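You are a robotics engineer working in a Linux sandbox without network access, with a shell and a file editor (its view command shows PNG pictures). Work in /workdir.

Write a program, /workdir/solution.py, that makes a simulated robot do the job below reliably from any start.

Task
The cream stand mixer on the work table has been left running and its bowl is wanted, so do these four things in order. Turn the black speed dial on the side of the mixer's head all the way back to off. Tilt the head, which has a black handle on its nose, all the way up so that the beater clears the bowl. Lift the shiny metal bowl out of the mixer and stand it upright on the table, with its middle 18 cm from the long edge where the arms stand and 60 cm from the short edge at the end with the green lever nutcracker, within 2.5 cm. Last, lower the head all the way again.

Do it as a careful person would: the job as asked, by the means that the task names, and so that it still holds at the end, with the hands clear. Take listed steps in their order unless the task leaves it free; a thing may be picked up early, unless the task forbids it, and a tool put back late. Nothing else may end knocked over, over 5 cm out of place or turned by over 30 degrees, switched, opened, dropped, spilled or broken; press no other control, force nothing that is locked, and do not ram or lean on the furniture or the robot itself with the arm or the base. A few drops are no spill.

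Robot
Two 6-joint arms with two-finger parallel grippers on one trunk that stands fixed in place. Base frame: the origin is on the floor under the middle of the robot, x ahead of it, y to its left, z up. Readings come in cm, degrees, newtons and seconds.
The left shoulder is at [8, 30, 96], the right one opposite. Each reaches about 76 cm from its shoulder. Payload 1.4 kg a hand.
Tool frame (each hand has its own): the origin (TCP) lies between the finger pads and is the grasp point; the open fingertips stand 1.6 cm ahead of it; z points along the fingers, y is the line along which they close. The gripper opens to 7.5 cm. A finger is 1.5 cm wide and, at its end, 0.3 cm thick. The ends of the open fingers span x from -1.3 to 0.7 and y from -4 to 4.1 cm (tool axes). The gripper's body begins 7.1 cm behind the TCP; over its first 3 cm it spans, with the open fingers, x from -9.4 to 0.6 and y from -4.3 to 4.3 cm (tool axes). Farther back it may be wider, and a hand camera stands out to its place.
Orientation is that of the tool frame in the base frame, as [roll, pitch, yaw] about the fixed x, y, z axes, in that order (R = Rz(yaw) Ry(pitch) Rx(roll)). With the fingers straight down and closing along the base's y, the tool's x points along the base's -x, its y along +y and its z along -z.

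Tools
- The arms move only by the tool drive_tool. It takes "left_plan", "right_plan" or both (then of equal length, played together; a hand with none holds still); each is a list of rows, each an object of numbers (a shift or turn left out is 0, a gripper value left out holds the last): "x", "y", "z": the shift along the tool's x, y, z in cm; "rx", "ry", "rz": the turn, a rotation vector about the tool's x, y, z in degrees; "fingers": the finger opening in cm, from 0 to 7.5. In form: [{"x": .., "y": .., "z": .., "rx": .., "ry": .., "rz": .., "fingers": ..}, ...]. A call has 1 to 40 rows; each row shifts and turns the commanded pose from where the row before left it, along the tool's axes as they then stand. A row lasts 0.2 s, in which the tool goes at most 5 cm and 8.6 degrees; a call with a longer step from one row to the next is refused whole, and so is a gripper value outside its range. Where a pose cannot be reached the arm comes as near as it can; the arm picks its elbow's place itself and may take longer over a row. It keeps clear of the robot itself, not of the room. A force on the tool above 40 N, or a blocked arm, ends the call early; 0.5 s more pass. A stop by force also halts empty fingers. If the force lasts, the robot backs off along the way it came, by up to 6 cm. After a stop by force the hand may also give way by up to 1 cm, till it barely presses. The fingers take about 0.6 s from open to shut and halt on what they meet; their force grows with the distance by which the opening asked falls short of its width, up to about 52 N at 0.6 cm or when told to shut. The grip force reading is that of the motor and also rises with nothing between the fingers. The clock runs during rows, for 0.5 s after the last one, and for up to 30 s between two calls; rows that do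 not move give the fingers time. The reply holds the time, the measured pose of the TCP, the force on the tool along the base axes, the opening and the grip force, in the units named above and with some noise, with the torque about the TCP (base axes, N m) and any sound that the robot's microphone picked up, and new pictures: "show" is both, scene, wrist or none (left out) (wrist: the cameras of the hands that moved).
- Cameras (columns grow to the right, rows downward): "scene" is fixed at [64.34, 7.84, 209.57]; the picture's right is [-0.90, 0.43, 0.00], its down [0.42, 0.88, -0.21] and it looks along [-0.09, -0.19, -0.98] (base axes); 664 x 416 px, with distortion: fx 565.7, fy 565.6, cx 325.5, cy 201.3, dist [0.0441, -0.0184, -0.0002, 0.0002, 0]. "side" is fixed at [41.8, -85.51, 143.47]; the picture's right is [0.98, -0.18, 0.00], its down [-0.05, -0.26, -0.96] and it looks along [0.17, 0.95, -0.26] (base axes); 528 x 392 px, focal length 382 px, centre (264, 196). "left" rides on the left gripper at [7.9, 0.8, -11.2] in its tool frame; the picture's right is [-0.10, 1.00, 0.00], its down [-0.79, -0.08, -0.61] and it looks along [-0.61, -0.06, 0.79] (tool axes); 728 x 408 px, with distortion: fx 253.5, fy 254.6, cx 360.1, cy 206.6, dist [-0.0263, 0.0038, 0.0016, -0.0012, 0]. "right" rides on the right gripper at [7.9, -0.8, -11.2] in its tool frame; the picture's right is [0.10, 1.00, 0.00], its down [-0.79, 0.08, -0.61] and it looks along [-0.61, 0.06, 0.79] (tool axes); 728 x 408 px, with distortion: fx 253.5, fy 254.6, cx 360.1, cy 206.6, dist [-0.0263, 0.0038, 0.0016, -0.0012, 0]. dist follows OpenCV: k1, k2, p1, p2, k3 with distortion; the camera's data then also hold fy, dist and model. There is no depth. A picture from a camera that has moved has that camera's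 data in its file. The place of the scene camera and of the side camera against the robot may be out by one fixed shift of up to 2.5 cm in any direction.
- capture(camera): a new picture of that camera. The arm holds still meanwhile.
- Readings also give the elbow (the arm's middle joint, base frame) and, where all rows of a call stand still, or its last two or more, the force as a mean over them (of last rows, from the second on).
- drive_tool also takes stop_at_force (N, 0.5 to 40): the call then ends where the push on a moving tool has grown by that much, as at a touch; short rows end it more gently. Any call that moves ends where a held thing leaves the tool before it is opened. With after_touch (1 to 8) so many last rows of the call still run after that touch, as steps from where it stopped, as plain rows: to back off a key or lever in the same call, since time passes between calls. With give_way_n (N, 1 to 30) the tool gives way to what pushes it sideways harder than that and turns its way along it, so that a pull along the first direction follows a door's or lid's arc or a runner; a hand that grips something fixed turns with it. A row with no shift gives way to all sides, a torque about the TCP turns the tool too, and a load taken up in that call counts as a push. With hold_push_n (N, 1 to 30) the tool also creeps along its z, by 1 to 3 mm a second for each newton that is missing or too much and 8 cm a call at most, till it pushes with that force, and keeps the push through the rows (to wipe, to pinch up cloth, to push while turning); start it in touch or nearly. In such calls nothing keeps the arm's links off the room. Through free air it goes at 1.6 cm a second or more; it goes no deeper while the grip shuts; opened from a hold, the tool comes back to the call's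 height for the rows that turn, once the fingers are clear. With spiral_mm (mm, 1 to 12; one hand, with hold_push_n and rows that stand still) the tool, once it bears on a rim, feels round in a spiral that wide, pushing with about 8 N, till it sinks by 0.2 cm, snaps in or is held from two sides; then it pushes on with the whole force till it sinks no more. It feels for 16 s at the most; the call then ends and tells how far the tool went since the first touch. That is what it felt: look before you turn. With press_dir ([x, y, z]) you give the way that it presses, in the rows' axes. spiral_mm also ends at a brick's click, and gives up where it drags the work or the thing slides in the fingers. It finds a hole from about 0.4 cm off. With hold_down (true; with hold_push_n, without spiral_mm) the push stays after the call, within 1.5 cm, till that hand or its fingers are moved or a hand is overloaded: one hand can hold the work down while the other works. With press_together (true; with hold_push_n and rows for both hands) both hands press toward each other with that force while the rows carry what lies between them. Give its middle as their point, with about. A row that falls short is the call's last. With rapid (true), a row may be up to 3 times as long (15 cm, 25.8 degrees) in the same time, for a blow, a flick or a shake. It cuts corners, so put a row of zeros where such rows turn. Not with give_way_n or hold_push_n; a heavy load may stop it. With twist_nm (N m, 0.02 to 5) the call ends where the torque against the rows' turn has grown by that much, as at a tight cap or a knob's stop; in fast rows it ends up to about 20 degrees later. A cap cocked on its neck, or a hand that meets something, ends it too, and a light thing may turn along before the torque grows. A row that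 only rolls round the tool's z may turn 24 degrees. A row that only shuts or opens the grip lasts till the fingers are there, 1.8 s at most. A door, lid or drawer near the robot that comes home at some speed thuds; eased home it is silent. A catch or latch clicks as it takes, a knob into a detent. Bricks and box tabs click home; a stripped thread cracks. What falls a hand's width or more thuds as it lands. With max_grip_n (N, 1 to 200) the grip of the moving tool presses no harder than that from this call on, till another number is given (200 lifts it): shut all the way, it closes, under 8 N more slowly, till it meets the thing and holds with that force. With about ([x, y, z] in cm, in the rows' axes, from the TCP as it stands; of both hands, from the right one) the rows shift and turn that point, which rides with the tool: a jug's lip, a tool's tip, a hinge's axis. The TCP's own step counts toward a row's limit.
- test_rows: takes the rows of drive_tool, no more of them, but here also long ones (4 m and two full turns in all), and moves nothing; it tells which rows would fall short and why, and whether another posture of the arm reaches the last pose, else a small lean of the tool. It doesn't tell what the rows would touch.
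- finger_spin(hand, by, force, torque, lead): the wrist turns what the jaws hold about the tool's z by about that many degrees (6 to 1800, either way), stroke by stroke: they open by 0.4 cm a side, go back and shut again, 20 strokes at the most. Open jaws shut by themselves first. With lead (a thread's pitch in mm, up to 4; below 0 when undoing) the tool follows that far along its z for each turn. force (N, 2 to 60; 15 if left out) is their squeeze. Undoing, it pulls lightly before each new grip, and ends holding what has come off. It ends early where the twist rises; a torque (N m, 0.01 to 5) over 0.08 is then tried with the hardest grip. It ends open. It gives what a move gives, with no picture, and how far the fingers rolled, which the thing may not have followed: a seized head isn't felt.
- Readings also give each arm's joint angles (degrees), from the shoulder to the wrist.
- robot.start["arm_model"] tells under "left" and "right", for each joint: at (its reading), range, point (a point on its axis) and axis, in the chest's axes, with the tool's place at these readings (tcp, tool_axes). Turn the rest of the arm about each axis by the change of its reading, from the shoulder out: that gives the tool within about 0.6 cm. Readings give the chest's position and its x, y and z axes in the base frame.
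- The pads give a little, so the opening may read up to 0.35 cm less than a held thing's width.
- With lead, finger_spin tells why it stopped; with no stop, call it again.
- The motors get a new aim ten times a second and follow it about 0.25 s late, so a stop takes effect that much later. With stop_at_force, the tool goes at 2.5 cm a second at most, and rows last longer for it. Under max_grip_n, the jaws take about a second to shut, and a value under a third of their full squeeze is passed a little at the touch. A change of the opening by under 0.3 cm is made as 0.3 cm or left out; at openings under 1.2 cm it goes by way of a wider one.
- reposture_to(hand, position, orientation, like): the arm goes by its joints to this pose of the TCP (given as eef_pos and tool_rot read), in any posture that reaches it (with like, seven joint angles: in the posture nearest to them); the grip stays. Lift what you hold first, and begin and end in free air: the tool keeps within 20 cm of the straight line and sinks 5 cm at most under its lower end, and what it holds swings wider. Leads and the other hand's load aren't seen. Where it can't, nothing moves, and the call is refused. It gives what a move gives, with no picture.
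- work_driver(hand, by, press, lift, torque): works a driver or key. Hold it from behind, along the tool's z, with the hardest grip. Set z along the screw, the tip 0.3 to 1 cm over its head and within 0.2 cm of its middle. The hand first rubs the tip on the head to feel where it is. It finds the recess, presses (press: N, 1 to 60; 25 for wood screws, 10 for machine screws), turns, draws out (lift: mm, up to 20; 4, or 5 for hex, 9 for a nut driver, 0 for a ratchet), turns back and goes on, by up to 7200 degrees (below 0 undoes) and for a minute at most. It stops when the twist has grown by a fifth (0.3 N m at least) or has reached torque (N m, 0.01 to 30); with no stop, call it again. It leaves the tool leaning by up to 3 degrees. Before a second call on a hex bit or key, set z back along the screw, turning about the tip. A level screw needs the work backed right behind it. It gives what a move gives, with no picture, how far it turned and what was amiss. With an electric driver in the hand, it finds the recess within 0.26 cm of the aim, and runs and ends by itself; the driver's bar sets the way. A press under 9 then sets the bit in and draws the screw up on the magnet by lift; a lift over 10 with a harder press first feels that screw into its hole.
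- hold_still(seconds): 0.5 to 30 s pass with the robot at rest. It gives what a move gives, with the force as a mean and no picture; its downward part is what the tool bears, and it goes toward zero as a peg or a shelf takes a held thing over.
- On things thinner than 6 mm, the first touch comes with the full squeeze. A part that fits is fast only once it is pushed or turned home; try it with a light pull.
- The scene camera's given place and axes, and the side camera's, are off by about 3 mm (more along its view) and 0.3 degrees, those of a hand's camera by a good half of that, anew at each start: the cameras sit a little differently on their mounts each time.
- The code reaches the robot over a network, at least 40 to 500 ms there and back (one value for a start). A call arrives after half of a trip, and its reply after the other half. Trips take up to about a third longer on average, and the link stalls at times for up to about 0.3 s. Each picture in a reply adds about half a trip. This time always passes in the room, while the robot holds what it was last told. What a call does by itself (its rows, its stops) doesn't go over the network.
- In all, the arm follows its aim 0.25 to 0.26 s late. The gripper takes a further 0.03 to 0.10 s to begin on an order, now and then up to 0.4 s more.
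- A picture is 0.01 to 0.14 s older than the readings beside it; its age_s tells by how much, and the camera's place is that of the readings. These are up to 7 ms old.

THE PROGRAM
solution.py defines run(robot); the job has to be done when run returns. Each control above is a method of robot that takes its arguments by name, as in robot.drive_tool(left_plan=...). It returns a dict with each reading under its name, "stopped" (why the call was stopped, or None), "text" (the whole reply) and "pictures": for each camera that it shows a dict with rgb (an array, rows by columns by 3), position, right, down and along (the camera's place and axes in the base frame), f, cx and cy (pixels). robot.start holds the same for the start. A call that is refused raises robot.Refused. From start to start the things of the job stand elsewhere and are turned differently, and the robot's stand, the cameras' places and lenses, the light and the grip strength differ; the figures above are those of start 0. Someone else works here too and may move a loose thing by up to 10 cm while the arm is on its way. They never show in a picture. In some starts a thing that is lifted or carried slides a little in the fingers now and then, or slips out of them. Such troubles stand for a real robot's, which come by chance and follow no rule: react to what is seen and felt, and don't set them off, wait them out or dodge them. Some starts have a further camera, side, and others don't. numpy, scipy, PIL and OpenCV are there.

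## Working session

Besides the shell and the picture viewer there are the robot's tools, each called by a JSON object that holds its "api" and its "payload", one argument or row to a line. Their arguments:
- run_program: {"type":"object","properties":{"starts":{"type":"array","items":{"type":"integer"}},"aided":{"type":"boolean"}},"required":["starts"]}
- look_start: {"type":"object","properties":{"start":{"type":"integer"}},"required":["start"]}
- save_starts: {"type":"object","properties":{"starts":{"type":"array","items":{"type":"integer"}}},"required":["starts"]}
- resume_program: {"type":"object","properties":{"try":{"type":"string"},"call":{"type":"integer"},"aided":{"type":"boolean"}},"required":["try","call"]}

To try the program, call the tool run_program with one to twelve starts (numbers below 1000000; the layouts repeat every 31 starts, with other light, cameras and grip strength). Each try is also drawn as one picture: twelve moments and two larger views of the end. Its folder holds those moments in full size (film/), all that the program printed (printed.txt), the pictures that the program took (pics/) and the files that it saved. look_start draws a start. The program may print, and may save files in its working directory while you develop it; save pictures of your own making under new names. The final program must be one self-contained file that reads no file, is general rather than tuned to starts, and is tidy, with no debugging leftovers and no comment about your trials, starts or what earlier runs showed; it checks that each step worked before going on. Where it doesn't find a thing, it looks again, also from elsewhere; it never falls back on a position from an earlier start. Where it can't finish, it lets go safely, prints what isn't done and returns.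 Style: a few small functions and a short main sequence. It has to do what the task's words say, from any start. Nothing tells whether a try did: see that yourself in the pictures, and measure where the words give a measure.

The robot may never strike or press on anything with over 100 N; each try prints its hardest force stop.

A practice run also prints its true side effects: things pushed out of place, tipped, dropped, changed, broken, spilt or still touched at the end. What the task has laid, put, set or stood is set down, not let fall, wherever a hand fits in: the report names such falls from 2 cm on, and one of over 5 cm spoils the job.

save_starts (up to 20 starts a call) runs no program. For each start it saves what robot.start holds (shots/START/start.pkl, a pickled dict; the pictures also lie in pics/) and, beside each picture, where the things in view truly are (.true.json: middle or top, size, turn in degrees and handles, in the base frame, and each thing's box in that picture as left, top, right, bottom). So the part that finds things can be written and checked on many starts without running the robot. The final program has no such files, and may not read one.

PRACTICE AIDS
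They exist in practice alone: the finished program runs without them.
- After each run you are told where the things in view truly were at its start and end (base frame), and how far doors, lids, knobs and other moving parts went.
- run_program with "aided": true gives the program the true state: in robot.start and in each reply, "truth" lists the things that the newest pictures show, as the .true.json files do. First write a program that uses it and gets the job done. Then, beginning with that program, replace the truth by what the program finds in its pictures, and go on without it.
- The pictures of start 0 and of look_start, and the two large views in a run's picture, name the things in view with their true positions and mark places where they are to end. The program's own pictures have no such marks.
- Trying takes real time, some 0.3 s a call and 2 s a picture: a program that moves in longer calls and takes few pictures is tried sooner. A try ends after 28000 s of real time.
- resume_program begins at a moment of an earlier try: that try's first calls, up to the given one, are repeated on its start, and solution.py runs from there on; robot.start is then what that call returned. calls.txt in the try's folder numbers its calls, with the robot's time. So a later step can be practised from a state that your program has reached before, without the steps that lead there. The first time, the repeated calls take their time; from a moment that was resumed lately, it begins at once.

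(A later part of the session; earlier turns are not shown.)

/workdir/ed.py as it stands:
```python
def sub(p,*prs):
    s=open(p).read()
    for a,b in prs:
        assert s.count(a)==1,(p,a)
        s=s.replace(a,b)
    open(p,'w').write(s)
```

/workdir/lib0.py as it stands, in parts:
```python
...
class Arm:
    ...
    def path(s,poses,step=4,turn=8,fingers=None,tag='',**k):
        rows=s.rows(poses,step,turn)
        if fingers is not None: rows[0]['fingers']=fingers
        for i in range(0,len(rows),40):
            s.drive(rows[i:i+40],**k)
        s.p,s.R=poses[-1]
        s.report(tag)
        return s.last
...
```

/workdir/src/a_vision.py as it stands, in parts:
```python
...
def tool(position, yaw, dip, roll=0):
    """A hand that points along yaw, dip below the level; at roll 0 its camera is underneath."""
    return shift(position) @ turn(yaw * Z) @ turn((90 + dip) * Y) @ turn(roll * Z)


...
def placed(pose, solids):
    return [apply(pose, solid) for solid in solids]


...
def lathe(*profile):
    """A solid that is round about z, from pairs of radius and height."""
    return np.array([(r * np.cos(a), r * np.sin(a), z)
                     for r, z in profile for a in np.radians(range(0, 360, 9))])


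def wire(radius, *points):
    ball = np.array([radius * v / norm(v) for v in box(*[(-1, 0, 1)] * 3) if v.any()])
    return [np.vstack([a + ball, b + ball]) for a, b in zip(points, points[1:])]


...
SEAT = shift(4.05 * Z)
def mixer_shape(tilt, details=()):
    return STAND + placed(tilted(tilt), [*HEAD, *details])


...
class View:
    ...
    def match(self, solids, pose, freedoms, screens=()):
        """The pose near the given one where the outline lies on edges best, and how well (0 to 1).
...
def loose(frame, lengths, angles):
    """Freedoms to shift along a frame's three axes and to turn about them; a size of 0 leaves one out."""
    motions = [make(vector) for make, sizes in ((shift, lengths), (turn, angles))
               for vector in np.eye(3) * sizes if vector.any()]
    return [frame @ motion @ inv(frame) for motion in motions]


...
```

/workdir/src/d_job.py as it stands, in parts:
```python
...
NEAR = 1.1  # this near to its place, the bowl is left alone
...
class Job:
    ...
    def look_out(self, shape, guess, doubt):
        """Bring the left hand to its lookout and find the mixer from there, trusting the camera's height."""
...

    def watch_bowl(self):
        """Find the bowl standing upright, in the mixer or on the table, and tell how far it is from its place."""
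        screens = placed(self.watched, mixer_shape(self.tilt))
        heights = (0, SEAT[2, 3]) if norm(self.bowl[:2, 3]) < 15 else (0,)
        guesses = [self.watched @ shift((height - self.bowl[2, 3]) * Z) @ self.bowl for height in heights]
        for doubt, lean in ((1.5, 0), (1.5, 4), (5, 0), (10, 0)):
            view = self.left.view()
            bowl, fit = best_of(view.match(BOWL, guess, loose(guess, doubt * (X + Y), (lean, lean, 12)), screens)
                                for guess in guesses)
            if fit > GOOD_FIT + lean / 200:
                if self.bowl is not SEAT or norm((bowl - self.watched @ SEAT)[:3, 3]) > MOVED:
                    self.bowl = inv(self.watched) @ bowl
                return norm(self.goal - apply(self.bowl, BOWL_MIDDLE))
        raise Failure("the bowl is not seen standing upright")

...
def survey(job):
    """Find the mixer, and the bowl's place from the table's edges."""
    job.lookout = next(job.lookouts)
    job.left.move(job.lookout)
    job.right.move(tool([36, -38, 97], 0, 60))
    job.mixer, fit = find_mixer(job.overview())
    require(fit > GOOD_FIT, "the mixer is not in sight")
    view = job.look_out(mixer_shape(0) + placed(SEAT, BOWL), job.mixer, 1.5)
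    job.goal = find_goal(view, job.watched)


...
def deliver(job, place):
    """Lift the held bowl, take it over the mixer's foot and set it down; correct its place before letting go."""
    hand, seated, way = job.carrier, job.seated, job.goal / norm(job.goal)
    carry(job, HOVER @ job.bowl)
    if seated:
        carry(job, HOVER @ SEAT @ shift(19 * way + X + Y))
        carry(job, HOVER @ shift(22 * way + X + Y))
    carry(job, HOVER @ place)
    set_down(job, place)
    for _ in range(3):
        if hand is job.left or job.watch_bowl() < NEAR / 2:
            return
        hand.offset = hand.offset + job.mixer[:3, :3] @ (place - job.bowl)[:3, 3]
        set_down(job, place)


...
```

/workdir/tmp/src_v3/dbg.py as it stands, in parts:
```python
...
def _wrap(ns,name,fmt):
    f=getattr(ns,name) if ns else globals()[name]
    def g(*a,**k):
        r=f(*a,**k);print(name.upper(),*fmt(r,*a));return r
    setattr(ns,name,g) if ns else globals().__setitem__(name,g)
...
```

```bash
cd /workdir && cat src/a_vision.py src/dbg.py sm.py
```

```text
"""Switch a stand mixer off, tilt its head up, stand its bowl on the table and lower the head.

The arms' readings are some degrees off and their joints are soft, so each grip is aimed
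by matching the mixer's outline in the hand's own camera. Lengths are in cm, angles in
degrees, and poses are 4 x 4 matrices.
"""
from itertools import cycle

import cv2
import numpy as np
from numpy.linalg import inv, norm
from scipy.linalg import expm, logm
from scipy.spatial import ConvexHull
from scipy.spatial.transform import Rotation

X, Y, Z = np.eye(3)
RANDOM = np.random.default_rng(0)

# The mixer's frame: origin on the table under the bowl, x to the nose, y to the dial's side.
HINGE = np.array([-20.4, 0, 23.2])
DIAL = np.array([-15.5, 0, 28.8])
TILT_UP = 50
TABLE_HEIGHT = 80
FROM_LONG_EDGE, FROM_SHORT_EDGE = 18, 60


class Failure(Exception):
    """A step could not be done."""


def require(condition, trouble):
    if not condition:
        raise Failure(trouble)


# ---------------------------------------------------------------- poses

def shift(vector):
    pose = np.eye(4)
    pose[:3, 3] = vector
    return pose


def turn(vector, about=(0, 0, 0)):
    """The turn by a rotation vector about a point."""
    pose = np.eye(4)
    pose[:3, :3] = Rotation.from_rotvec(vector, degrees=True).as_matrix()
    return shift(about) @ pose @ inv(shift(about))


def tool(position, yaw, dip, roll=0):
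    """A hand that points along yaw, dip below the level; at roll 0 its camera is underneath."""
    return shift(position) @ turn(yaw * Z) @ turn((90 + dip) * Y) @ turn(roll * Z)


def rotation_of(pose):
    return Rotation.from_matrix(pose[:3, :3]).as_rotvec(degrees=True)


def yaw_of(pose):
    return np.degrees(np.arctan2(pose[1, 0], pose[0, 0]))


def apply(pose, points):
    return np.asarray(points) @ pose[:3, :3].T + pose[:3, 3]


def placed(pose, solids):
    return [apply(pose, solid) for solid in solids]


def grid(xs, ys, z):
    return np.stack(np.meshgrid(xs, ys, z, indexing="ij"), -1)[:, :, 0]


# ---------------------------------------------------------------- shapes: lists of convex solids

def slab(x0, x1, half_width, radius, z):
    """A level rectangle with rounded corners."""
    corner = [(radius * (1 - np.cos(a)), radius * (1 - np.sin(a))) for a in np.radians([0, 30, 60, 90])]
    return np.array([(x, side * (half_width - dy), z)
                     for dx, dy in corner for x in (x0 + dx, x1 - dx) for side in (1, -1)])


def box(xs, ys, zs):
    return np.array([(x, y, z) for x in xs for y in ys for z in zs], float)


def lathe(*profile):
    """A solid that is round about z, from pairs of radius and height."""
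    return np.array([(r * np.cos(a), r * np.sin(a), z)
                     for r, z in profile for a in np.radians(range(0, 360, 9))])


def wire(radius, *points):
    ball = np.array([radius * v / norm(v) for v in box(*[(-1, 0, 1)] * 3) if v.any()])
    return [np.vstack([a + ball, b + ball]) for a, b in zip(points, points[1:])]


def tilted(tilt):
    return turn(-tilt * Y, HINGE)


def dialled(angle):
    """The dial's frame: z points out of the head, y lies along the fin."""
    return shift(DIAL) @ turn(-90 * X) @ turn(-angle * Z)


STAND = [np.vstack([slab(-22.9, -12.4, 5.6, 1.8, 3.45), slab(-22.25, -12.8, 5.45, 1.8, 22.4)]),
         np.vstack([box((-24.4, 10.4), (-9.8, 9.8), (0.9, 2.05)), box((-21.7, 7.7), (-12.5, 12.5), (0.9, 2.05)),
                    box((-23.4, 9.4), (-8.8, 8.8), [3.45]), box((-20.7, 6.7), (-11.5, 11.5), [3.45])])]
SHELL = np.vstack([slab(23.4, 30.9, 4.95, 0.7, 6.9), slab(22.95, 31.55, 5.9, 1.05, 6.15),
                   slab(22.9, 34.85, 6.25, 1, 1.95), slab(22.85, 34.95, 6.25, 1.15, -19.8),
                   slab(25.7, 34.75, 6, 0.95, -22.9), slab(27.1, 34.5, 4.7, 0.3, -24)])[:, ::-1]
VENTS = [box((x - 0.31, x + 0.31), (-4, 4), (34.85, 34.9)) for x in np.linspace(-19.92, -12.87, 6)]
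UNDERSIDE = box((-12, 6.1), (-5.8, 5.8), (22.75, 22.8))
HEAD = [SHELL, lathe((4.27, 20.8), (4.27, 24)),
        *wire(0.52, (6, 3.4, 28.8), (9.6, 3.35, 28.8), (9.6, -3.35, 28.8), (6, -3.4, 28.8)),
        *placed(dialled(0), [lathe((3.43, 6.15), (3.43, 6.25)), lathe((1.48, 6.2), (1.48, 7.6))])]
BOWL = [lathe((5.25, 1.45), (7.3, 2.95), (8.8, 4.95), (9.6, 7.95), (10, 10.95), (10, 14.85)),
        lathe((10.05, 14.8), (10.05, 14.85)), lathe((9.65, 15.1), (9.65, 15.15)),
        *wire(0.55, (0, 9.5, 13.25), (0, 11.9, 13.25), (0, 13, 12.1), (0, 13, 7.7), (0, 11.9, 6.55), (0, 8.5, 6.55))]
BOWL_MIDDLE = 0.85 * Y  # halfway between its middle with and without its handle
FOOT_RADIUS = 5
SEAT = shift(4.05 * Z)


def mixer_shape(tilt, details=()):
    return STAND + placed(tilted(tilt), [*HEAD, *details])


def gripper(opening):
    finger = np.vstack([box((1, -1.5), (-0.25, 0.6), [1.9]), box((0.4, -6), (-0.4, 3.5), [-6.4]), [(0.7, 2, -3)]])
    finger = finger + opening / 2 * Y
    return [finger, finger * (1, -1, 1), box((0.6, -9.4), (-5, 5), (-6.2, -12))]


# ---------------------------------------------------------------- seeing

class View:
    """A picture without distortion, with its edges sorted by direction."""
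    DIRECTIONS = 12

    def __init__(self, picture, screens=()):
        self.screens = list(screens)
        self.pose = shift(picture["position"])
        self.pose[:3, :3] = Rotation.from_matrix(np.c_[picture["right"], picture["down"], picture["along"]]).as_matrix()
        self.lens = np.array([[picture["f"], 0, picture["cx"]],
                              [0, picture.get("fy", picture["f"]), picture["cy"]], [0, 0, 1]])
        self.size = picture["rgb"].shape[1::-1]
        maps = cv2.initUndistortRectifyMap(self.lens, np.array(picture.get("dist", [0] * 5), float), None,
                                           self.lens, self.size, cv2.CV_32F)
        self.image = cv2.remap(np.sqrt(picture["rgb"].astype(np.float32) + 4), *maps, cv2.INTER_CUBIC,
                               borderMode=cv2.BORDER_REPLICATE)
        smooth = cv2.GaussianBlur(self.image, (0, 0), 0.9)
        across, down = cv2.Sobel(smooth, -1, 1, 0) / 8, cv2.Sobel(smooth, -1, 0, 1) / 8
        power = (across ** 2 + down ** 2).sum(2) + 1e-6
        peak = cv2.dilate(power, np.ones((5, 5)))
        ridge = power / peak * np.sqrt(peak) / (np.sqrt(peak) + 0.25) * peak / (peak + 0.01)
        self.edges = [np.float32(ridge * (((across * np.cos(a) + down * np.sin(a)) ** 2).sum(2) / power) ** 6)
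                      for a in np.arange(self.DIRECTIONS) * np.pi / self.DIRECTIONS]

    def pixels(self, points):
        local = apply(inv(self.pose), points) @ self.lens.T
        return np.float32(local[..., :2] / np.maximum(local[..., 2:], 0.1))

    def colours(self, points):
        """The picture's colours at a grid of points."""
        return cv2.remap(self.image, self.pixels(points), None, cv2.INTER_LINEAR, borderMode=cv2.BORDER_REPLICATE)

    def outline(self, solids, screens=()):
        """Points along the solids' visible outlines, and the direction of the edge at each."""
        eye, ends = self.pose[:3, 3], []
        for solid in solids:
            faces = np.sort(ConvexHull(np.vstack([solid, eye])).simplices)
            ends.extend(solid[faces[faces[:, 2] == len(solid), :2]])
        a, b = np.swapaxes(ends, 0, 1)
        lengths = norm(np.cross(a - eye, b - eye), axis=1) / norm(a - eye, axis=1) / norm(b - eye, axis=1)
        run = np.r_[0, np.cumsum(lengths) * self.lens[0, 0]]
        part, index = np.modf(np.interp(np.arange(0.5, run[-1], max(1, run[-1] / 700)), run, range(len(run))))
        a, b = a[index.astype(int)], b[index.astype(int)]
        points = a + part[:, None] * (b - a)
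        pixels = self.pixels(points)
        seen = ((pixels > 3) & (pixels < np.array(self.size) - 4)).all(1)
        for solid in [*solids, *screens, *self.screens]:
            planes = ConvexHull(solid - eye).equations
            slope = (points - eye) @ planes[:, :3].T + 1e-9
            cuts = -(planes[:, 3] + 0.03) / slope
            leaves = np.minimum(np.where(slope > 0, cuts, 1).min(1), 1 - 0.5 / norm(points - eye, axis=1))
            seen &= np.where(slope < 0, cuts, 0).max(1) > leaves
        along = self.pixels(points + 0.1 * (b - a)) - pixels
        direction = np.round(np.arctan2(along[:, 0], -along[:, 1]) / np.pi * self.DIRECTIONS) % self.DIRECTIONS
        return points[seen], direction[seen].astype(int)

    def match(self, solids, pose, freedoms, screens=()):
        """The pose near the given one where the outline lies on edges best, and how well (0 to 1).

        Each freedom is a motion of the size by which the given pose may be wrong.
        """
        twists = np.array([logm(motion).real for motion in freedoms])
        best, spread = np.zeros((1, len(twists))), np.eye(len(twists))
        for blur, counts in ((5, (5000, 1500, 1500)), (2.5, (800,) * 4), (1.2, (400,) * 6), (0.5, (200,) * 8)):
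            motion = expm(np.tensordot(best[0], twists, 1))
            points, direction = self.outline(placed(motion @ pose, solids), screens)
            if len(points) < 15:
                return pose, 0
            slopes = np.array([(self.pixels(points + 0.01 * apply(twist, points)) - self.pixels(points)) / 0.01
                               for twist in twists]).reshape(len(twists), -1)
            local = inv(np.eye(len(twists)) * 4 + slopes @ slopes.T / len(points) / (0.6 * blur) ** 2)
            points = apply(inv(motion), points)
            maps = [cv2.GaussianBlur(edge, (0, 0), blur) - cv2.blur(edge, (31, 31)) for edge in self.edges]
            for count in counts:
                tries = best[RANDOM.integers(len(best), size=count)]
                tries = np.vstack([best, tries + RANDOM.multivariate_normal(0 * best[0], spread, count)])
                motions = expm(np.tensordot(tries, twists, 1))
                pixels = self.pixels(points @ motions[:, :3, :3].swapaxes(1, 2) + motions[:, None, :3, 3])
                fit = sum(cv2.remap(maps[d], np.ascontiguousarray(pixels[:, direction == d]), None, cv2.INTER_LINEAR).sum(1)
                          for d in set(direction)) * np.hypot(1, blur) / len(points)
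                order = np.argsort(0.002 * (tries ** 2).sum(1) - fit)[:count // 25]
                best, spread = tries[order], local
        return expm(np.tensordot(best.mean(0), twists, 1)) @ pose, fit[order[0]]


def loose(frame, lengths, angles):
    """Freedoms to shift along a frame's three axes and to turn about them; a size of 0 leaves one out."""
    motions = [make(vector) for make, sizes in ((shift, lengths), (turn, angles))
               for vector in np.eye(3) * sizes if vector.any()]
    return [frame @ motion @ inv(frame) for motion in motions]


def sliding(frame, length, angle):
    """The freedoms of a thing that stands on a level top."""
    return loose(frame, length * (X + Y), angle * Z)


def best_of(finds):
    return max(finds, key=lambda find: find[1])


# ---- debug
import pickle,time,re
np.set_printoptions(precision=2,suppress=True,linewidth=200)
_S={}
def _tr(r):
    o=[]
    T={t['name']:t for t in r.get('truth',[])}
    if 'stand mixer head' in T:
        t=T['stand mixer head'];_S['M']=shift(np.r_[np.array(t['pivot'][:2])+[-14.4,14.4],80])@turn(135*Z);o.append(f"head {t['now']}")
    if 'stand mixer speed dial' in T and T['stand mixer speed dial']['now']>.3: o.append(f"dial {T['stand mixer speed dial']['now']}")
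    if 'mixer bowl' in T and 'M' in _S:
        t=T['mixer bowl'];a=np.radians(t['yaw']);c=(inv(_S['M'])@shift(t['centre'])@turn((t['yaw']-90)*Z)@turn(t['tilt']*(t['tilt']>5)*X)@shift([0,-1.77,-7.55]))[:3,3]
        if norm(c-4.05*Z)>.2: o.append(f"bowl {c.round(1)} yaw {t['yaw']+135} tilt {t['tilt']}")
    if 'work table' in T and 'M' in _S and 'g' not in _S:
        _S['G']=np.array(T['work table']['top'])+[-25,55,0];_S['g']=apply(inv(_S['M']),np.array(T['work table']['top'])+[-25,55,0]);o.append(f"goal {_S['g']}")
    return '; '.join(o)
class Spy:
    def __init__(s,robot):
        s._r=robot;s.start=robot.start;s.Refused=robot.Refused;s.last=robot.start;s.n=0
        print('start',_tr(robot.start))
        for c in robot.start.get('pictures',{}): s._log(c,robot.start)
    def _log(s,c,r):
        with open('log.pk','ab') as f: pickle.dump((s.n,c,dict(pictures={c:r['pictures'][c]},truth=r.get('truth',[])),{k:v for k,v in s.last.items() if k not in('pictures',)}),f)
    def capture(s,camera):
        r=s._r.capture(camera=camera);s.n+=1;s._log(camera,r)
        print(f'  [{s.n}] pic',camera,_tr(r));return r
    def __getattr__(s,k):
        def f(**a):
            r=getattr(s._r,k)(**a);s.n+=1
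            if 'right_eef_pos' in r: s.last=r
            return r
        return f
_drive=Arm.drive
def _d(s,rows,**k):
    _drive(s,rows,**k);r=s.reply;p=s.pose
    print(f'  [{s.robot.n}]',s.side[0],round(r['t']),'at',p[:3,3].round(1),'err',(p[:3,3]-s.command[:3,3]).round(1),rotation_of(p@inv(s.command)).round().astype(int),'F',s.reading('force').round().astype(int),'w',s.opening,'q',np.delete(s.reading('joint angles'),2).round().astype(int),r['stopped'] or '',*[l for l in r['text'].split('\n') if not l.startswith(('left_','right_','chest','t:')) and 'joints allow' not in l])
Arm.drive=_d
_match=View.match
def _m(s,solids,pose,*a,**k):
    F,sc=_match(s,solids,pose,*a,**k);print('    match',len(solids),F[:3,3].round(1),'d',(F[:3,3]-pose[:3,3]).round(1),rotation_of(F@inv(pose)).round(1),'fit',round(float(sc),3))
    with open('match.pk','ab') as f: pickle.dump((_S['r'].n,solids,pose,a,k,F,sc),f)
    return F,sc
View.match=_m
_run=run
def run(robot):
    _S['r']=Spy(robot)
    try: _run(_S['r'])
    except Exception:
        import traceback;print('CRASH',traceback.format_exc())
    r=robot.capture(camera='left');T={t['name']:t for t in r.get('truth',[])+robot.capture(camera='scene').get('truth',[])}
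    if 'mixer bowl' in T:
        t=T['mixer bowl'];a=np.radians(t['yaw']);c=np.array(t['centre'][:2]);g=_S.get('G',np.zeros(3))[:2]
        print('END',_tr(r),'ERR',round(norm(c-g),1),round(norm(c-[1.77*np.cos(a),1.77*np.sin(a)]-g),1))
    print('\n'*3000,end='')
def _wrap(ns,name,fmt):
    f=getattr(ns,name) if ns else globals()[name]
    def g(*a,**k):
        r=f(*a,**k);print(name.upper(),*fmt(r,*a));return r
    setattr(ns,name,g) if ns else globals().__setitem__(name,g)
_wrap(None,'find_goal',lambda r,*a:[r])
_wrap(None,'read_dial',lambda r,*a:r)
_wrap(Job,'watch_tilt',lambda r,*a:[round(r,1)])
_wrap(Job,'watch_bowl',lambda r,j:[j.bowl[:3,3].round(1),round(yaw_of(j.bowl),1),'miss',r.round(1)])
_wrap(None,'draw_upright',lambda r,j:[j.bowl[:3,3].round(1),round(yaw_of(j.bowl)),_tr(j.robot.capture(camera='left'))])
_wrap(None,'set_down',lambda r,j,b:['asked',b[:3,3].round(1),'felt',(j.carrier.true_pose@inv(BOWL_GRIP))[:3,3].round(1)])
_wrap(Hand,'take_hold',lambda r,j,g,*a:[j.side,(inv(g)@j.true_pose)[:3,3],rotation_of(inv(g)@j.true_pose).round(),j.opening,j.reading('gripper_force')])
_ji=Job.__init__
def _j(s,r): _ji(s,r);_S['job']=s
Job.__init__=_j
_d2=Arm.drive
def _d3(s,rows,**k):
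    _d2(s,rows,**k);j=_S['job']
    with open('state.pk','ab') as f: pickle.dump((s.robot.n,{k:v for k,v in vars(j).items() if k not in('robot','right','left','carrier','lookouts')},[(a.command,a.offset,a.skew,a.close,{k:v for k,v in a.reply.items() if k!='pictures'}) for a in (j.right,j.left)]),f)
Arm.drive=_d3
import sys,glob,re
from t30 import *
def err(d,t):
    s=int(d.split('start')[1]);m=re.findall(r'END .*bowl \[ ?(\S+) (\S+).*yaw (\S+)',t);g=goal_of(s)
    if not m or g is None: return '?'
    x,y,a=map(float,m[0]);B=true_mixer(s)@shift([x,y,0])@turn(a*Z)
    return f'ERR {norm(apply(B,1.77*Y)-g):.1f} {norm(B[:3,3]-g):.1f} {(apply(B,.88*Y)-g)[:2].round(1)}'
for d in sorted(glob.glob(f'/workdir/runs/{sys.argv[1]}*'),key=lambda d:int(d.split('start')[1])):
    t=re.sub(r' +',' ',open(d+'/printed.txt',errors='ignore').read())
    f=lambda p:re.findall(p,t)
    fits=[float(x) for x in f(r'pic right.*\n match 17.*fit (\S+)')]
    print(d.split('start')[-1],'dial',*[f'{int(a)}/{float(b):.2f}' for a,b in f(r'READ_DIAL (\S+) (\S+)')],'grips',*[a+b for a,b in f(r'TAKE_HOLD (.).*\] (\S+) \S+')],'minfit',min(fits or [0]),min(f(r'match 8.*fit (\S+)\nWATCH_BOWL') or [0]),'miss',*f(r'WATCH_BOWL.*miss (\S+)')[1:],'top',*f(r'Done: tilt(?:.*\n){1,3}?.*head ([\d.]+)'),'t',f(r'\] [lr] (\d+) at')[-1],'|',*f(r'END (.*) ERR'),err(d,t))
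    for l in f(r'(?:Trouble|Not done|CRASH|.*heard: (?!click)).*'): print('     ',l[:200])
```

```bash
cd /workdir && cat src/b_arm.py src/c_find.py; ls tmp/src_v3; diff tmp/src_v3/a_vision.py src/a_vision.py
```

```text
# ---------------------------------------------------------------- moving

class Arm:
    """One arm: its commanded pose and its latest readings."""
    STICTION = np.array([0.12, 0.55, 0, 0.38, 0.2, 0.2, 0.1])  # degrees by which each joint stops short
    SOFTNESS = 33 / np.array([80, 80, 80, 80, 13, 13, 13])  # degrees that each gives way, per N cm / degree
    LEAST_ELBOW = 23

    def __init__(self, robot, side):
        self.robot, self.side, self.reply = robot, side, robot.start
        self.model = robot.start["arm_model"][side]
        self.command = self.pose

    def reading(self, name):
        return np.array(self.reply[f"{self.side}_{name}"])

    @property
    def pose(self):
        pose = shift(self.reading("eef_pos"))
        pose[:3, :3] = Rotation.from_euler("xyz", self.reading("tool_rot"), degrees=True).as_matrix()
        return pose

    @property
    def opening(self):
        return self.reading("gripper_width")

    def kinematics(self, joints):
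        """The tool's pose at these joint angles, and how it shifts and turns for a degree of each."""
        chain, axes = shift(self.robot.start["chest position"]), []
        for angle, point, axis in zip(joints - self.model["at"], self.model["point"], np.array(self.model["axis"])):
            axes.append((apply(chain, point), chain[:3, :3] @ axis))
            chain = chain @ turn(angle * axis, point)
        end = shift(self.model["tcp"])
        end[:3, :3] = Rotation.from_matrix(np.transpose(self.model["tool_axes"])).as_matrix()
        pose = chain @ end
        return pose, np.array([[*np.radians(np.cross(axis, pose[:3, 3] - point)), *axis] for point, axis in axes]).T

    def joints_for(self, goal):
        """The joint angles that come nearest to a pose; its place counts more than its orientation."""
        joints, weights = self.reading("joint angles"), np.repeat([1, 0.15], 3)
        low, high = np.transpose(self.model["range"])
        margin = np.minimum(3.5, high - low)
        low[3] = self.LEAST_ELBOW - margin[3]
        for _ in range(60):
            pose, slopes = self.kinematics(joints)
            miss = weights * np.r_[goal[:3, 3] - pose[:3, 3], rotation_of(goal @ inv(pose))]
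            slopes = weights[:, None] * slopes
            slopes *= np.where(miss @ slopes > 0, joints < high - margin, joints > low + margin)
            step = np.linalg.solve(slopes.T @ slopes + 1e-4 * (1 + 20 * norm(miss)) * np.eye(len(joints)), miss @ slopes)
            joints = np.clip(joints + step / max(1, abs(step).max() / 15), low + margin, high - margin)
            if abs(step).max() < 0.02:
                break
        return joints

    def drive(self, rows, **options):
        self.reply = self.robot.drive_tool(**{f"{self.side}_plan": rows}, **options)

    def move(self, *poses, pace=1.0):
        """Lead the commanded pose through the poses in straight lines, as near as the arm reaches."""
        rows, lead = [], inv(self.pose) @ self.command
        for pose in poses:
            goal = self.kinematics(self.joints_for(pose))[0]
            way, swing = goal[:3, 3] - self.command[:3, 3], rotation_of(inv(self.command) @ goal)
            count = int(max(norm(way) / 3.5, norm(swing) / 8) / pace) + 1
            for _ in range(count):
                step = way @ self.command[:3, :3] / count
                rows.append(dict(zip(("x", "y", "z", "rx", "ry", "rz"), np.r_[step, swing / count].tolist())))
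                self.command = self.command @ shift(step) @ turn(swing / count)
        for first in range(0, len(rows), 40):
            self.drive(rows[first:first + 40])
            if self.reply["stopped"]:
                self.command = self.pose
                raise Failure(f"the {self.side} arm was stopped: {self.reply['stopped']}")
            if "out of reach" in self.reply["text"]:
                self.command = self.pose @ lead
                return

    def sag(self, joints, force, lever=(0, 0, 0)):
        """How far the joints' commands must lead for the hand to exert a force at a point of the tool frame."""
        pose, slopes = self.kinematics(joints)
        return self.SOFTNESS * (np.r_[force, np.radians(np.cross(pose[:3, :3] @ lever, force))] @ slopes)

    def push(self, pose, force):
        """Go to a pose, or press toward it, with a force to spare."""
        joints = self.joints_for(pose)
        self.move(self.kinematics(joints + self.sag(joints, force))[0], pace=0.5)

    def lead(self, goal, retry=0, weight=0, lever=(0, 0, 0)):
        """Lead each joint past its goal by as much as its friction and a weight at the lever's end hold it back.

        A retry adds to the lead what was still missing. Returns by how much the lever's end is off.
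        """
        wanted, joints = self.joints_for(goal), self.joints_for(self.pose)
        sag, way = self.sag(wanted, weight * Z, lever), np.sign(wanted - joints)
        lead = self.joints_for(self.command) - joints - sag
        past = way * np.maximum(self.STICTION * (1 + weight / 4), way * lead if retry else 0)
        self.move(self.kinematics(wanted + sag + np.where(abs(wanted - joints) > 0.12, past, lead))[0], pace=0.35)
        return apply(self.pose - goal, lever)

    def settle(self, goal, tolerance):
        for retry in range(4):
            if norm(self.lead(goal, retry)) < tolerance:
                return

    def grip(self, opening, force=200):
        self.drive([{"fingers": opening}, {}], max_grip_n=force)

    def view(self):
        picture = self.robot.capture(camera=self.side)["pictures"][self.side]
        return View(picture, placed(self.pose, gripper(self.opening)))


# ---------------------------------------------------------------- finding

def find_mixer(view):
    """The mixer's pose, from the pale top of its head with the dark vents, and how well it fits."""
    x, y, _ = np.moveaxis(grid(np.arange(-26, 9, 0.35), np.arange(-8.4, 8.5, 0.35), 0), -1, 0)
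    pattern = (abs(x + 9) < 14.5) & (abs(y) < 6)
    for vent in VENTS:
        pattern &= (abs(x - vent[:, 0].mean()) > 0.35) | (abs(y) > 4)
    finds, field = [], grid(*[np.arange(-65, 65, 0.35)] * 2, 0)
    for yaw in range(0, 360, 5):
        frame = shift([70, 0, TABLE_HEIGHT]) @ turn(yaw * Z)
        blue = view.colours(apply(frame, field + VENTS[0][0, 2] * Z))[..., 2]
        _, likeness, _, (column, row) = cv2.minMaxLoc(cv2.matchTemplate(blue, np.float32(pattern), cv2.TM_CCOEFF_NORMED))
        finds.append((frame @ shift(field[row, column] - (x[0, 0], y[0, 0], 0)), likeness))
    guess = best_of(finds)[0]
    return view.match(mixer_shape(0, VENTS) + placed(SEAT, BOWL), guess, loose(guess, 1.5, 3 * Z))


def find_edge(view, frame, distances, half_span):
    """The first long edge on the table as one goes along the frame's x, as a frame whose x crosses it."""
    frames = [frame @ turn(angle * Z) for angle in np.arange(-12, 12, 0.25)]
    field = grid(distances, np.arange(-half_span, half_span), 0)
    brightness = np.array([view.colours(apply(turned, field)).sum(2) for turned in frames])
    steps = abs(np.median(brightness[:, 4:] - brightness[:, :-4], axis=2))
    strong = np.flatnonzero(steps.max(0) > 3)
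    require(len(strong), "an edge of the table is not in sight")
    steps = steps[:, :strong[0] + 8]
    angle, index = np.unravel_index(steps.argmax(), steps.shape)
    return frames[angle] @ shift(distances[index + 2] * X)


def find_goal(view, mixer):
    """The place for the bowl, in the mixer's frame."""
    table = mixer @ turn(-yaw_of(mixer) * Z)
    long_edge = find_edge(view, table @ shift(35 * Y) @ turn(180 * Z), np.arange(8, 45, 0.2), 18)
    short_edge = find_edge(view, long_edge @ shift(-FROM_LONG_EDGE * X) @ turn(-90 * Z), np.arange(0, 100, 0.2), 12)
    end = view.colours(apply(short_edge, grid(np.arange(-30.0, 0), np.arange(-65.0, 15), 0)))
    require((end[..., 1] > end[..., 0] + 0.7).sum() >= 30, "the green nutcracker is not in sight at this end of the table")
    normals = np.array([long_edge[:3, 0], short_edge[:3, 0], mixer[:3, 2]])
    points = np.array([long_edge[:3, 3], short_edge[:3, 3], mixer[:3, 3]])
    return apply(inv(mixer), np.linalg.solve(normals, (normals * points).sum(1) - (FROM_LONG_EDGE, FROM_SHORT_EDGE, 0)))


def read_dial(view, mixer):
    """The dial's angle from off, by the white pointer on its black fin."""
    x, y, _ = np.moveaxis(grid(np.arange(-7, 8) / 20, np.arange(-27, 28) / 20, 0), -1, 0)
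    pattern = cv2.GaussianBlur(np.float32((abs(x) < 0.13) & (abs(y + 0.8) < 0.42)), (0, 0), 1.2)
    field = grid(np.arange(-14, 15) / 20, np.arange(-34, 35) / 20, 8.85)
    return best_of((angle, cv2.matchTemplate(view.colours(apply(mixer @ dialled(angle), field)).sum(2), pattern,
                                             cv2.TM_CCOEFF_NORMED).max()) for angle in range(-15, 136))
a_vision.py
b_arm.py
c_find.py
d_job.py
dbg.py
116c116,117
< HEAD = [SHELL, *VENTS, lathe((4.27, 20.6), (4.27, 24)),
---
> UNDERSIDE = box((-12, 6.1), (-5.8, 5.8), (22.75, 22.8))
> HEAD = [SHELL, lathe((4.27, 20.8), (4.27, 24)),
119c120,121
< BOWL = [lathe((5.25, 1.45), (7.3, 2.95), (8.8, 4.95), (9.6, 7.95), (10, 10.95), (10, 15.05)), lathe((10, 15), (10, 15.05)),
---
> BOWL = [lathe((5.25, 1.45), (7.3, 2.95), (8.8, 4.95), (9.6, 7.95), (10, 10.95), (10, 14.85)),
>         lathe((10.05, 14.8), (10.05, 14.85)), lathe((9.65, 15.1), (9.65, 15.15)),
126,127c128,129
< def mixer_shape(tilt):
<     return STAND + placed(tilted(tilt), HEAD)
---
> def mixer_shape(tilt, details=()):
>     return STAND + placed(tilted(tilt), [*HEAD, *details])
```

```bash
cd /workdir && diff tmp/src_v3/d_job.py src/d_job.py; cat ed.py; mkdir -p tmp/src_v4 && cp src/*.py tmp/src_v4/
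```

```text
7c7
< BOWL_GRIP = tool([0, 11.4, 10.2], -90, 23)  # so deep that the bowl's wall rests on the fingertips
---
> BOWL_GRIP = tool([0, 11.3, 10.15], -90, 23)  # so deep that the bowl's wall rests on the fingertips
16,17c16,18
< GOOD_FIT = 0.13
< NEAR = 1.1
---
> GOOD_FIT = 0.12
> NEAR = 1.1  # this near to its place, the bowl is left alone
> MOVED = 2.5  # this far from where it was last seen, it has been moved
111,112c112,113
<         view, screens = self.overview(), placed(self.mixer @ self.bowl, BOWL)
<         mixer, fit = best_of(view.match(mixer_shape(self.tilt), self.mixer, sliding(self.mixer, doubt, 2 * doubt), screens)
---
>         view, shape, screens = self.overview(), mixer_shape(self.tilt, VENTS), placed(self.mixer @ self.bowl, BOWL)
>         mixer, fit = best_of(view.match(shape, self.mixer, sliding(self.mixer, doubt, 2 * doubt), screens)
121c122
<         """Bring the left hand to its lookout and find the mixer from there."""
---
>         """Bring the left hand to its lookout and find the mixer from there, trusting the camera's height."""
125c126,127
<         seen, fit = best_of(view.match(shape, guess, loose(view.pose, doubt, 3)) for _ in range(3))
---
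>         freedoms = loose(shift(view.pose[:3, 3]), (doubt, doubt, 0.15), 3)
>         seen, fit = best_of(view.match(shape, shift((TABLE_HEIGHT - guess[2, 3]) * Z) @ guess, freedoms) for _ in range(3))
131,135c133,143
<     def watch_tilt(self, guess):
<         freedoms = loose(self.watched @ shift(HINGE), 0.2, 20 * Y)
<         head, _ = self.left.view().match(HEAD, self.watched @ tilted(guess), freedoms)
<         self.tilt = np.clip(-rotation_of(inv(self.watched) @ head)[1], 0, TILT_UP)
<         return self.tilt
---
>     def watch_tilt(self):
>         """Find the head's tilt, with a slight preference for the one that it was left at."""
>         view, freedoms, finds = self.left.view(), loose(self.watched @ shift(HINGE), 0.2 * (X + Y), 2.5 * Y), []
>         for guess in range(0, TILT_UP + 1, 10):
>             head, fit = view.match([*HEAD, UNDERSIDE], self.watched @ tilted(guess), freedoms)
>             tilt = np.clip(-rotation_of(inv(self.watched) @ head)[1], 0, TILT_UP)
>             finds.append((tilt, fit - abs(tilt - self.tilt) / 1000))
>         tilt, fit = best_of(finds)
>         require(fit > GOOD_FIT, "the head is not in sight")
>         self.tilt = tilt
>         return tilt
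147c155
<                 if self.bowl is not SEAT or norm((bowl - self.watched @ SEAT)[:3, 3]) > NEAR:
---
>                 if self.bowl is not SEAT or norm((bowl - self.watched @ SEAT)[:3, 3]) > MOVED:
202,204c210,213
<     """Lead the held head round its hinge step by step, pushing harder where it sticks, until it is at its stop."""
<     hand, tilt, way, force = job.right, job.tilt, np.sign(goal - job.tilt), 4
<     for _ in range(30):
---
>     """Lead the held head round its hinge step by step, pushing harder where it sticks, until it meets its stop."""
>     hand, way, force, stalls = job.right, np.sign(goal - job.tilt), 4, 0
>     while not stalls or way * (goal - job.tilt) > 3.5 * stalls:
>         require(force < (26 if way > 0 else 14), "the head does not give way")
206c215
<         aim = tilted(tilt + way * step) @ HEAD_GRIP
---
>         aim = tilted(job.tilt + way * step) @ HEAD_GRIP
210d218
<         require(hand.holding, "the head's handle slipped from the fingers")
213,215c221,222
<         tilt += way * advance
<         if advance < step / 3 and way * (goal - tilt) < 2 * step and abs(goal - job.watch_tilt(tilt)) < 1:
<             return
---
>         job.tilt += way * advance
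>         require(hand.holding and way * (job.tilt - goal) < 2 * step, "the head's handle slipped from the fingers")
217,218c224
<         require(force < 32, "the head does not give way")
<     raise Failure("the head does not come to its stop")
---
>         stalls = stalls + 1 if advance < step / 3 else 0
224c230
<     if abs(job.watch_tilt(job.tilt) - goal) > 0.7:
---
>     if abs(job.watch_tilt() - goal) > 1.2:
230,231c236
<         require(abs(job.watch_tilt(goal) - goal) < 1.5, "the head is not at its stop")
<     job.tilt = goal
---
>         require(abs(job.watch_tilt() - goal) <= 1.2, "the head is not at its stop")
299a305,314
> def find_bowl(job):
>     """Tell how far the bowl is from its place; if it is not seen, look from elsewhere."""
>     try:
>         return job.watch_bowl()
>     except Failure:
>         job.lookout = next(job.lookouts)
>         job.look_out(mixer_shape(job.tilt), job.watched, 0.7)
>         return job.watch_bowl()
> 
> 
306c321
<     require(norm((job.bowl - stood)[:3, 3]) < 2.5, "the bowl has been moved")
---
>     require(norm((job.bowl - stood)[:3, 3]) < MOVED, "the bowl has been moved")
314c329
<     if job.watch_bowl() < NEAR:
---
>     if find_bowl(job) < NEAR:
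325c340
<     require(job.watch_bowl() < NEAR, "the bowl is not at its place")
---
>     require(find_bowl(job) < NEAR, "the bowl is not at its place")
def sub(p,*prs):
    s=open(p).read()
    for a,b in prs:
        assert s.count(a)==1,(p,a)
        s=s.replace(a,b)
    open(p,'w').write(s)
```

```bash
cd /workdir && cat > /tmp/e.py <<'EOF'
import sys; sys.path.insert(0,'/workdir')
from ed import sub
sub('src/a_vision.py',
("lathe((4.27, 20.8), (4.27, 24))","lathe((4.27, 20.6), (4.27, 24))"),
("""BOWL = [lathe((5.25, 1.45), (7.3, 2.95), (8.8, 4.95), (9.6, 7.95), (10, 10.95), (10, 14.85)),
        lathe((10.05, 14.8), (10.05, 14.85)), lathe((9.65, 15.1), (9.65, 15.15)),
        *wire(0.55, (0, 9.5, 13.25), (0, 11.9, 13.25), (0, 13, 12.1), (0, 13, 7.7), (0, 11.9, 6.55), (0, 8.5, 6.55))]
""","""WALL = [(5.25, 1.45), (7.3, 2.95), (8.8, 4.95), (9.6, 7.95), (10, 10.95)]
BOWL_HANDLE = wire(0.55, (0, 9.5, 13.25), (0, 11.9, 13.25), (0, 13, 12.1), (0, 13, 7.7), (0, 11.9, 6.55), (0, 8.5, 6.55))
BOWL = [lathe(*WALL, (10, 15.05)), lathe((10, 15), (10, 15.05)), *BOWL_HANDLE]
DISTANT_BOWL = [lathe(*WALL, (10, 14.85)), lathe((10.25, 15), (10.25, 15.05)), lathe((9.55, 15.05), (9.55, 15.1)),
                *BOWL_HANDLE]  # blur widens its bright rim
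"""))
sub('src/d_job.py',
("tool([0, 11.3, 10.15], -90, 23)","tool([0, 11.4, 10.2], -90, 23)"),
("""    def watch_bowl(self):
""","""    def watch_bowl(self, held=False):
"""),
("""        for doubt, lean in ((1.5, 0), (1.5, 4), (5, 0), (10, 0)):""","""        for doubt, lean in ((1.5, 4 * held), (1.5, 4), (5, 0), (10, 0)):"""),
("""view.match(BOWL, guess, loose(guess, doubt * (X + Y), (lean, lean, 12)), screens)
                                for guess in guesses)""","""view.match(DISTANT_BOWL, guess, loose(guess, doubt * (X + Y), (lean, lean, 12)), screens)
                                for guess in guesses)"""),
("job.look_out(mixer_shape(0) + placed(SEAT, BOWL), job.mixer, 1.5)","job.look_out(mixer_shape(0) + placed(SEAT, DISTANT_BOWL), job.mixer, 1.5)"),
("if hand is job.left or job.watch_bowl() < NEAR / 2:","if hand is job.left or job.watch_bowl(held=True) < NEAR / 2:"))
sub('src/dbg.py',("_wrap(Job,'watch_bowl',lambda r,j:","_wrap(Job,'watch_bowl',lambda r,j,*a:"))
sub('sm.py',("match 17.*","match 16.*"),("match 8.*","match 8 .*"))
EOF
python3 /tmp/e.py && ./mk.sh src/dbg.py && python3 -c "
import solution as s
print(len(s.mixer_shape(0)+s.BOWL),len(s.DISTANT_BOWL))"
```

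```text
16 8
```

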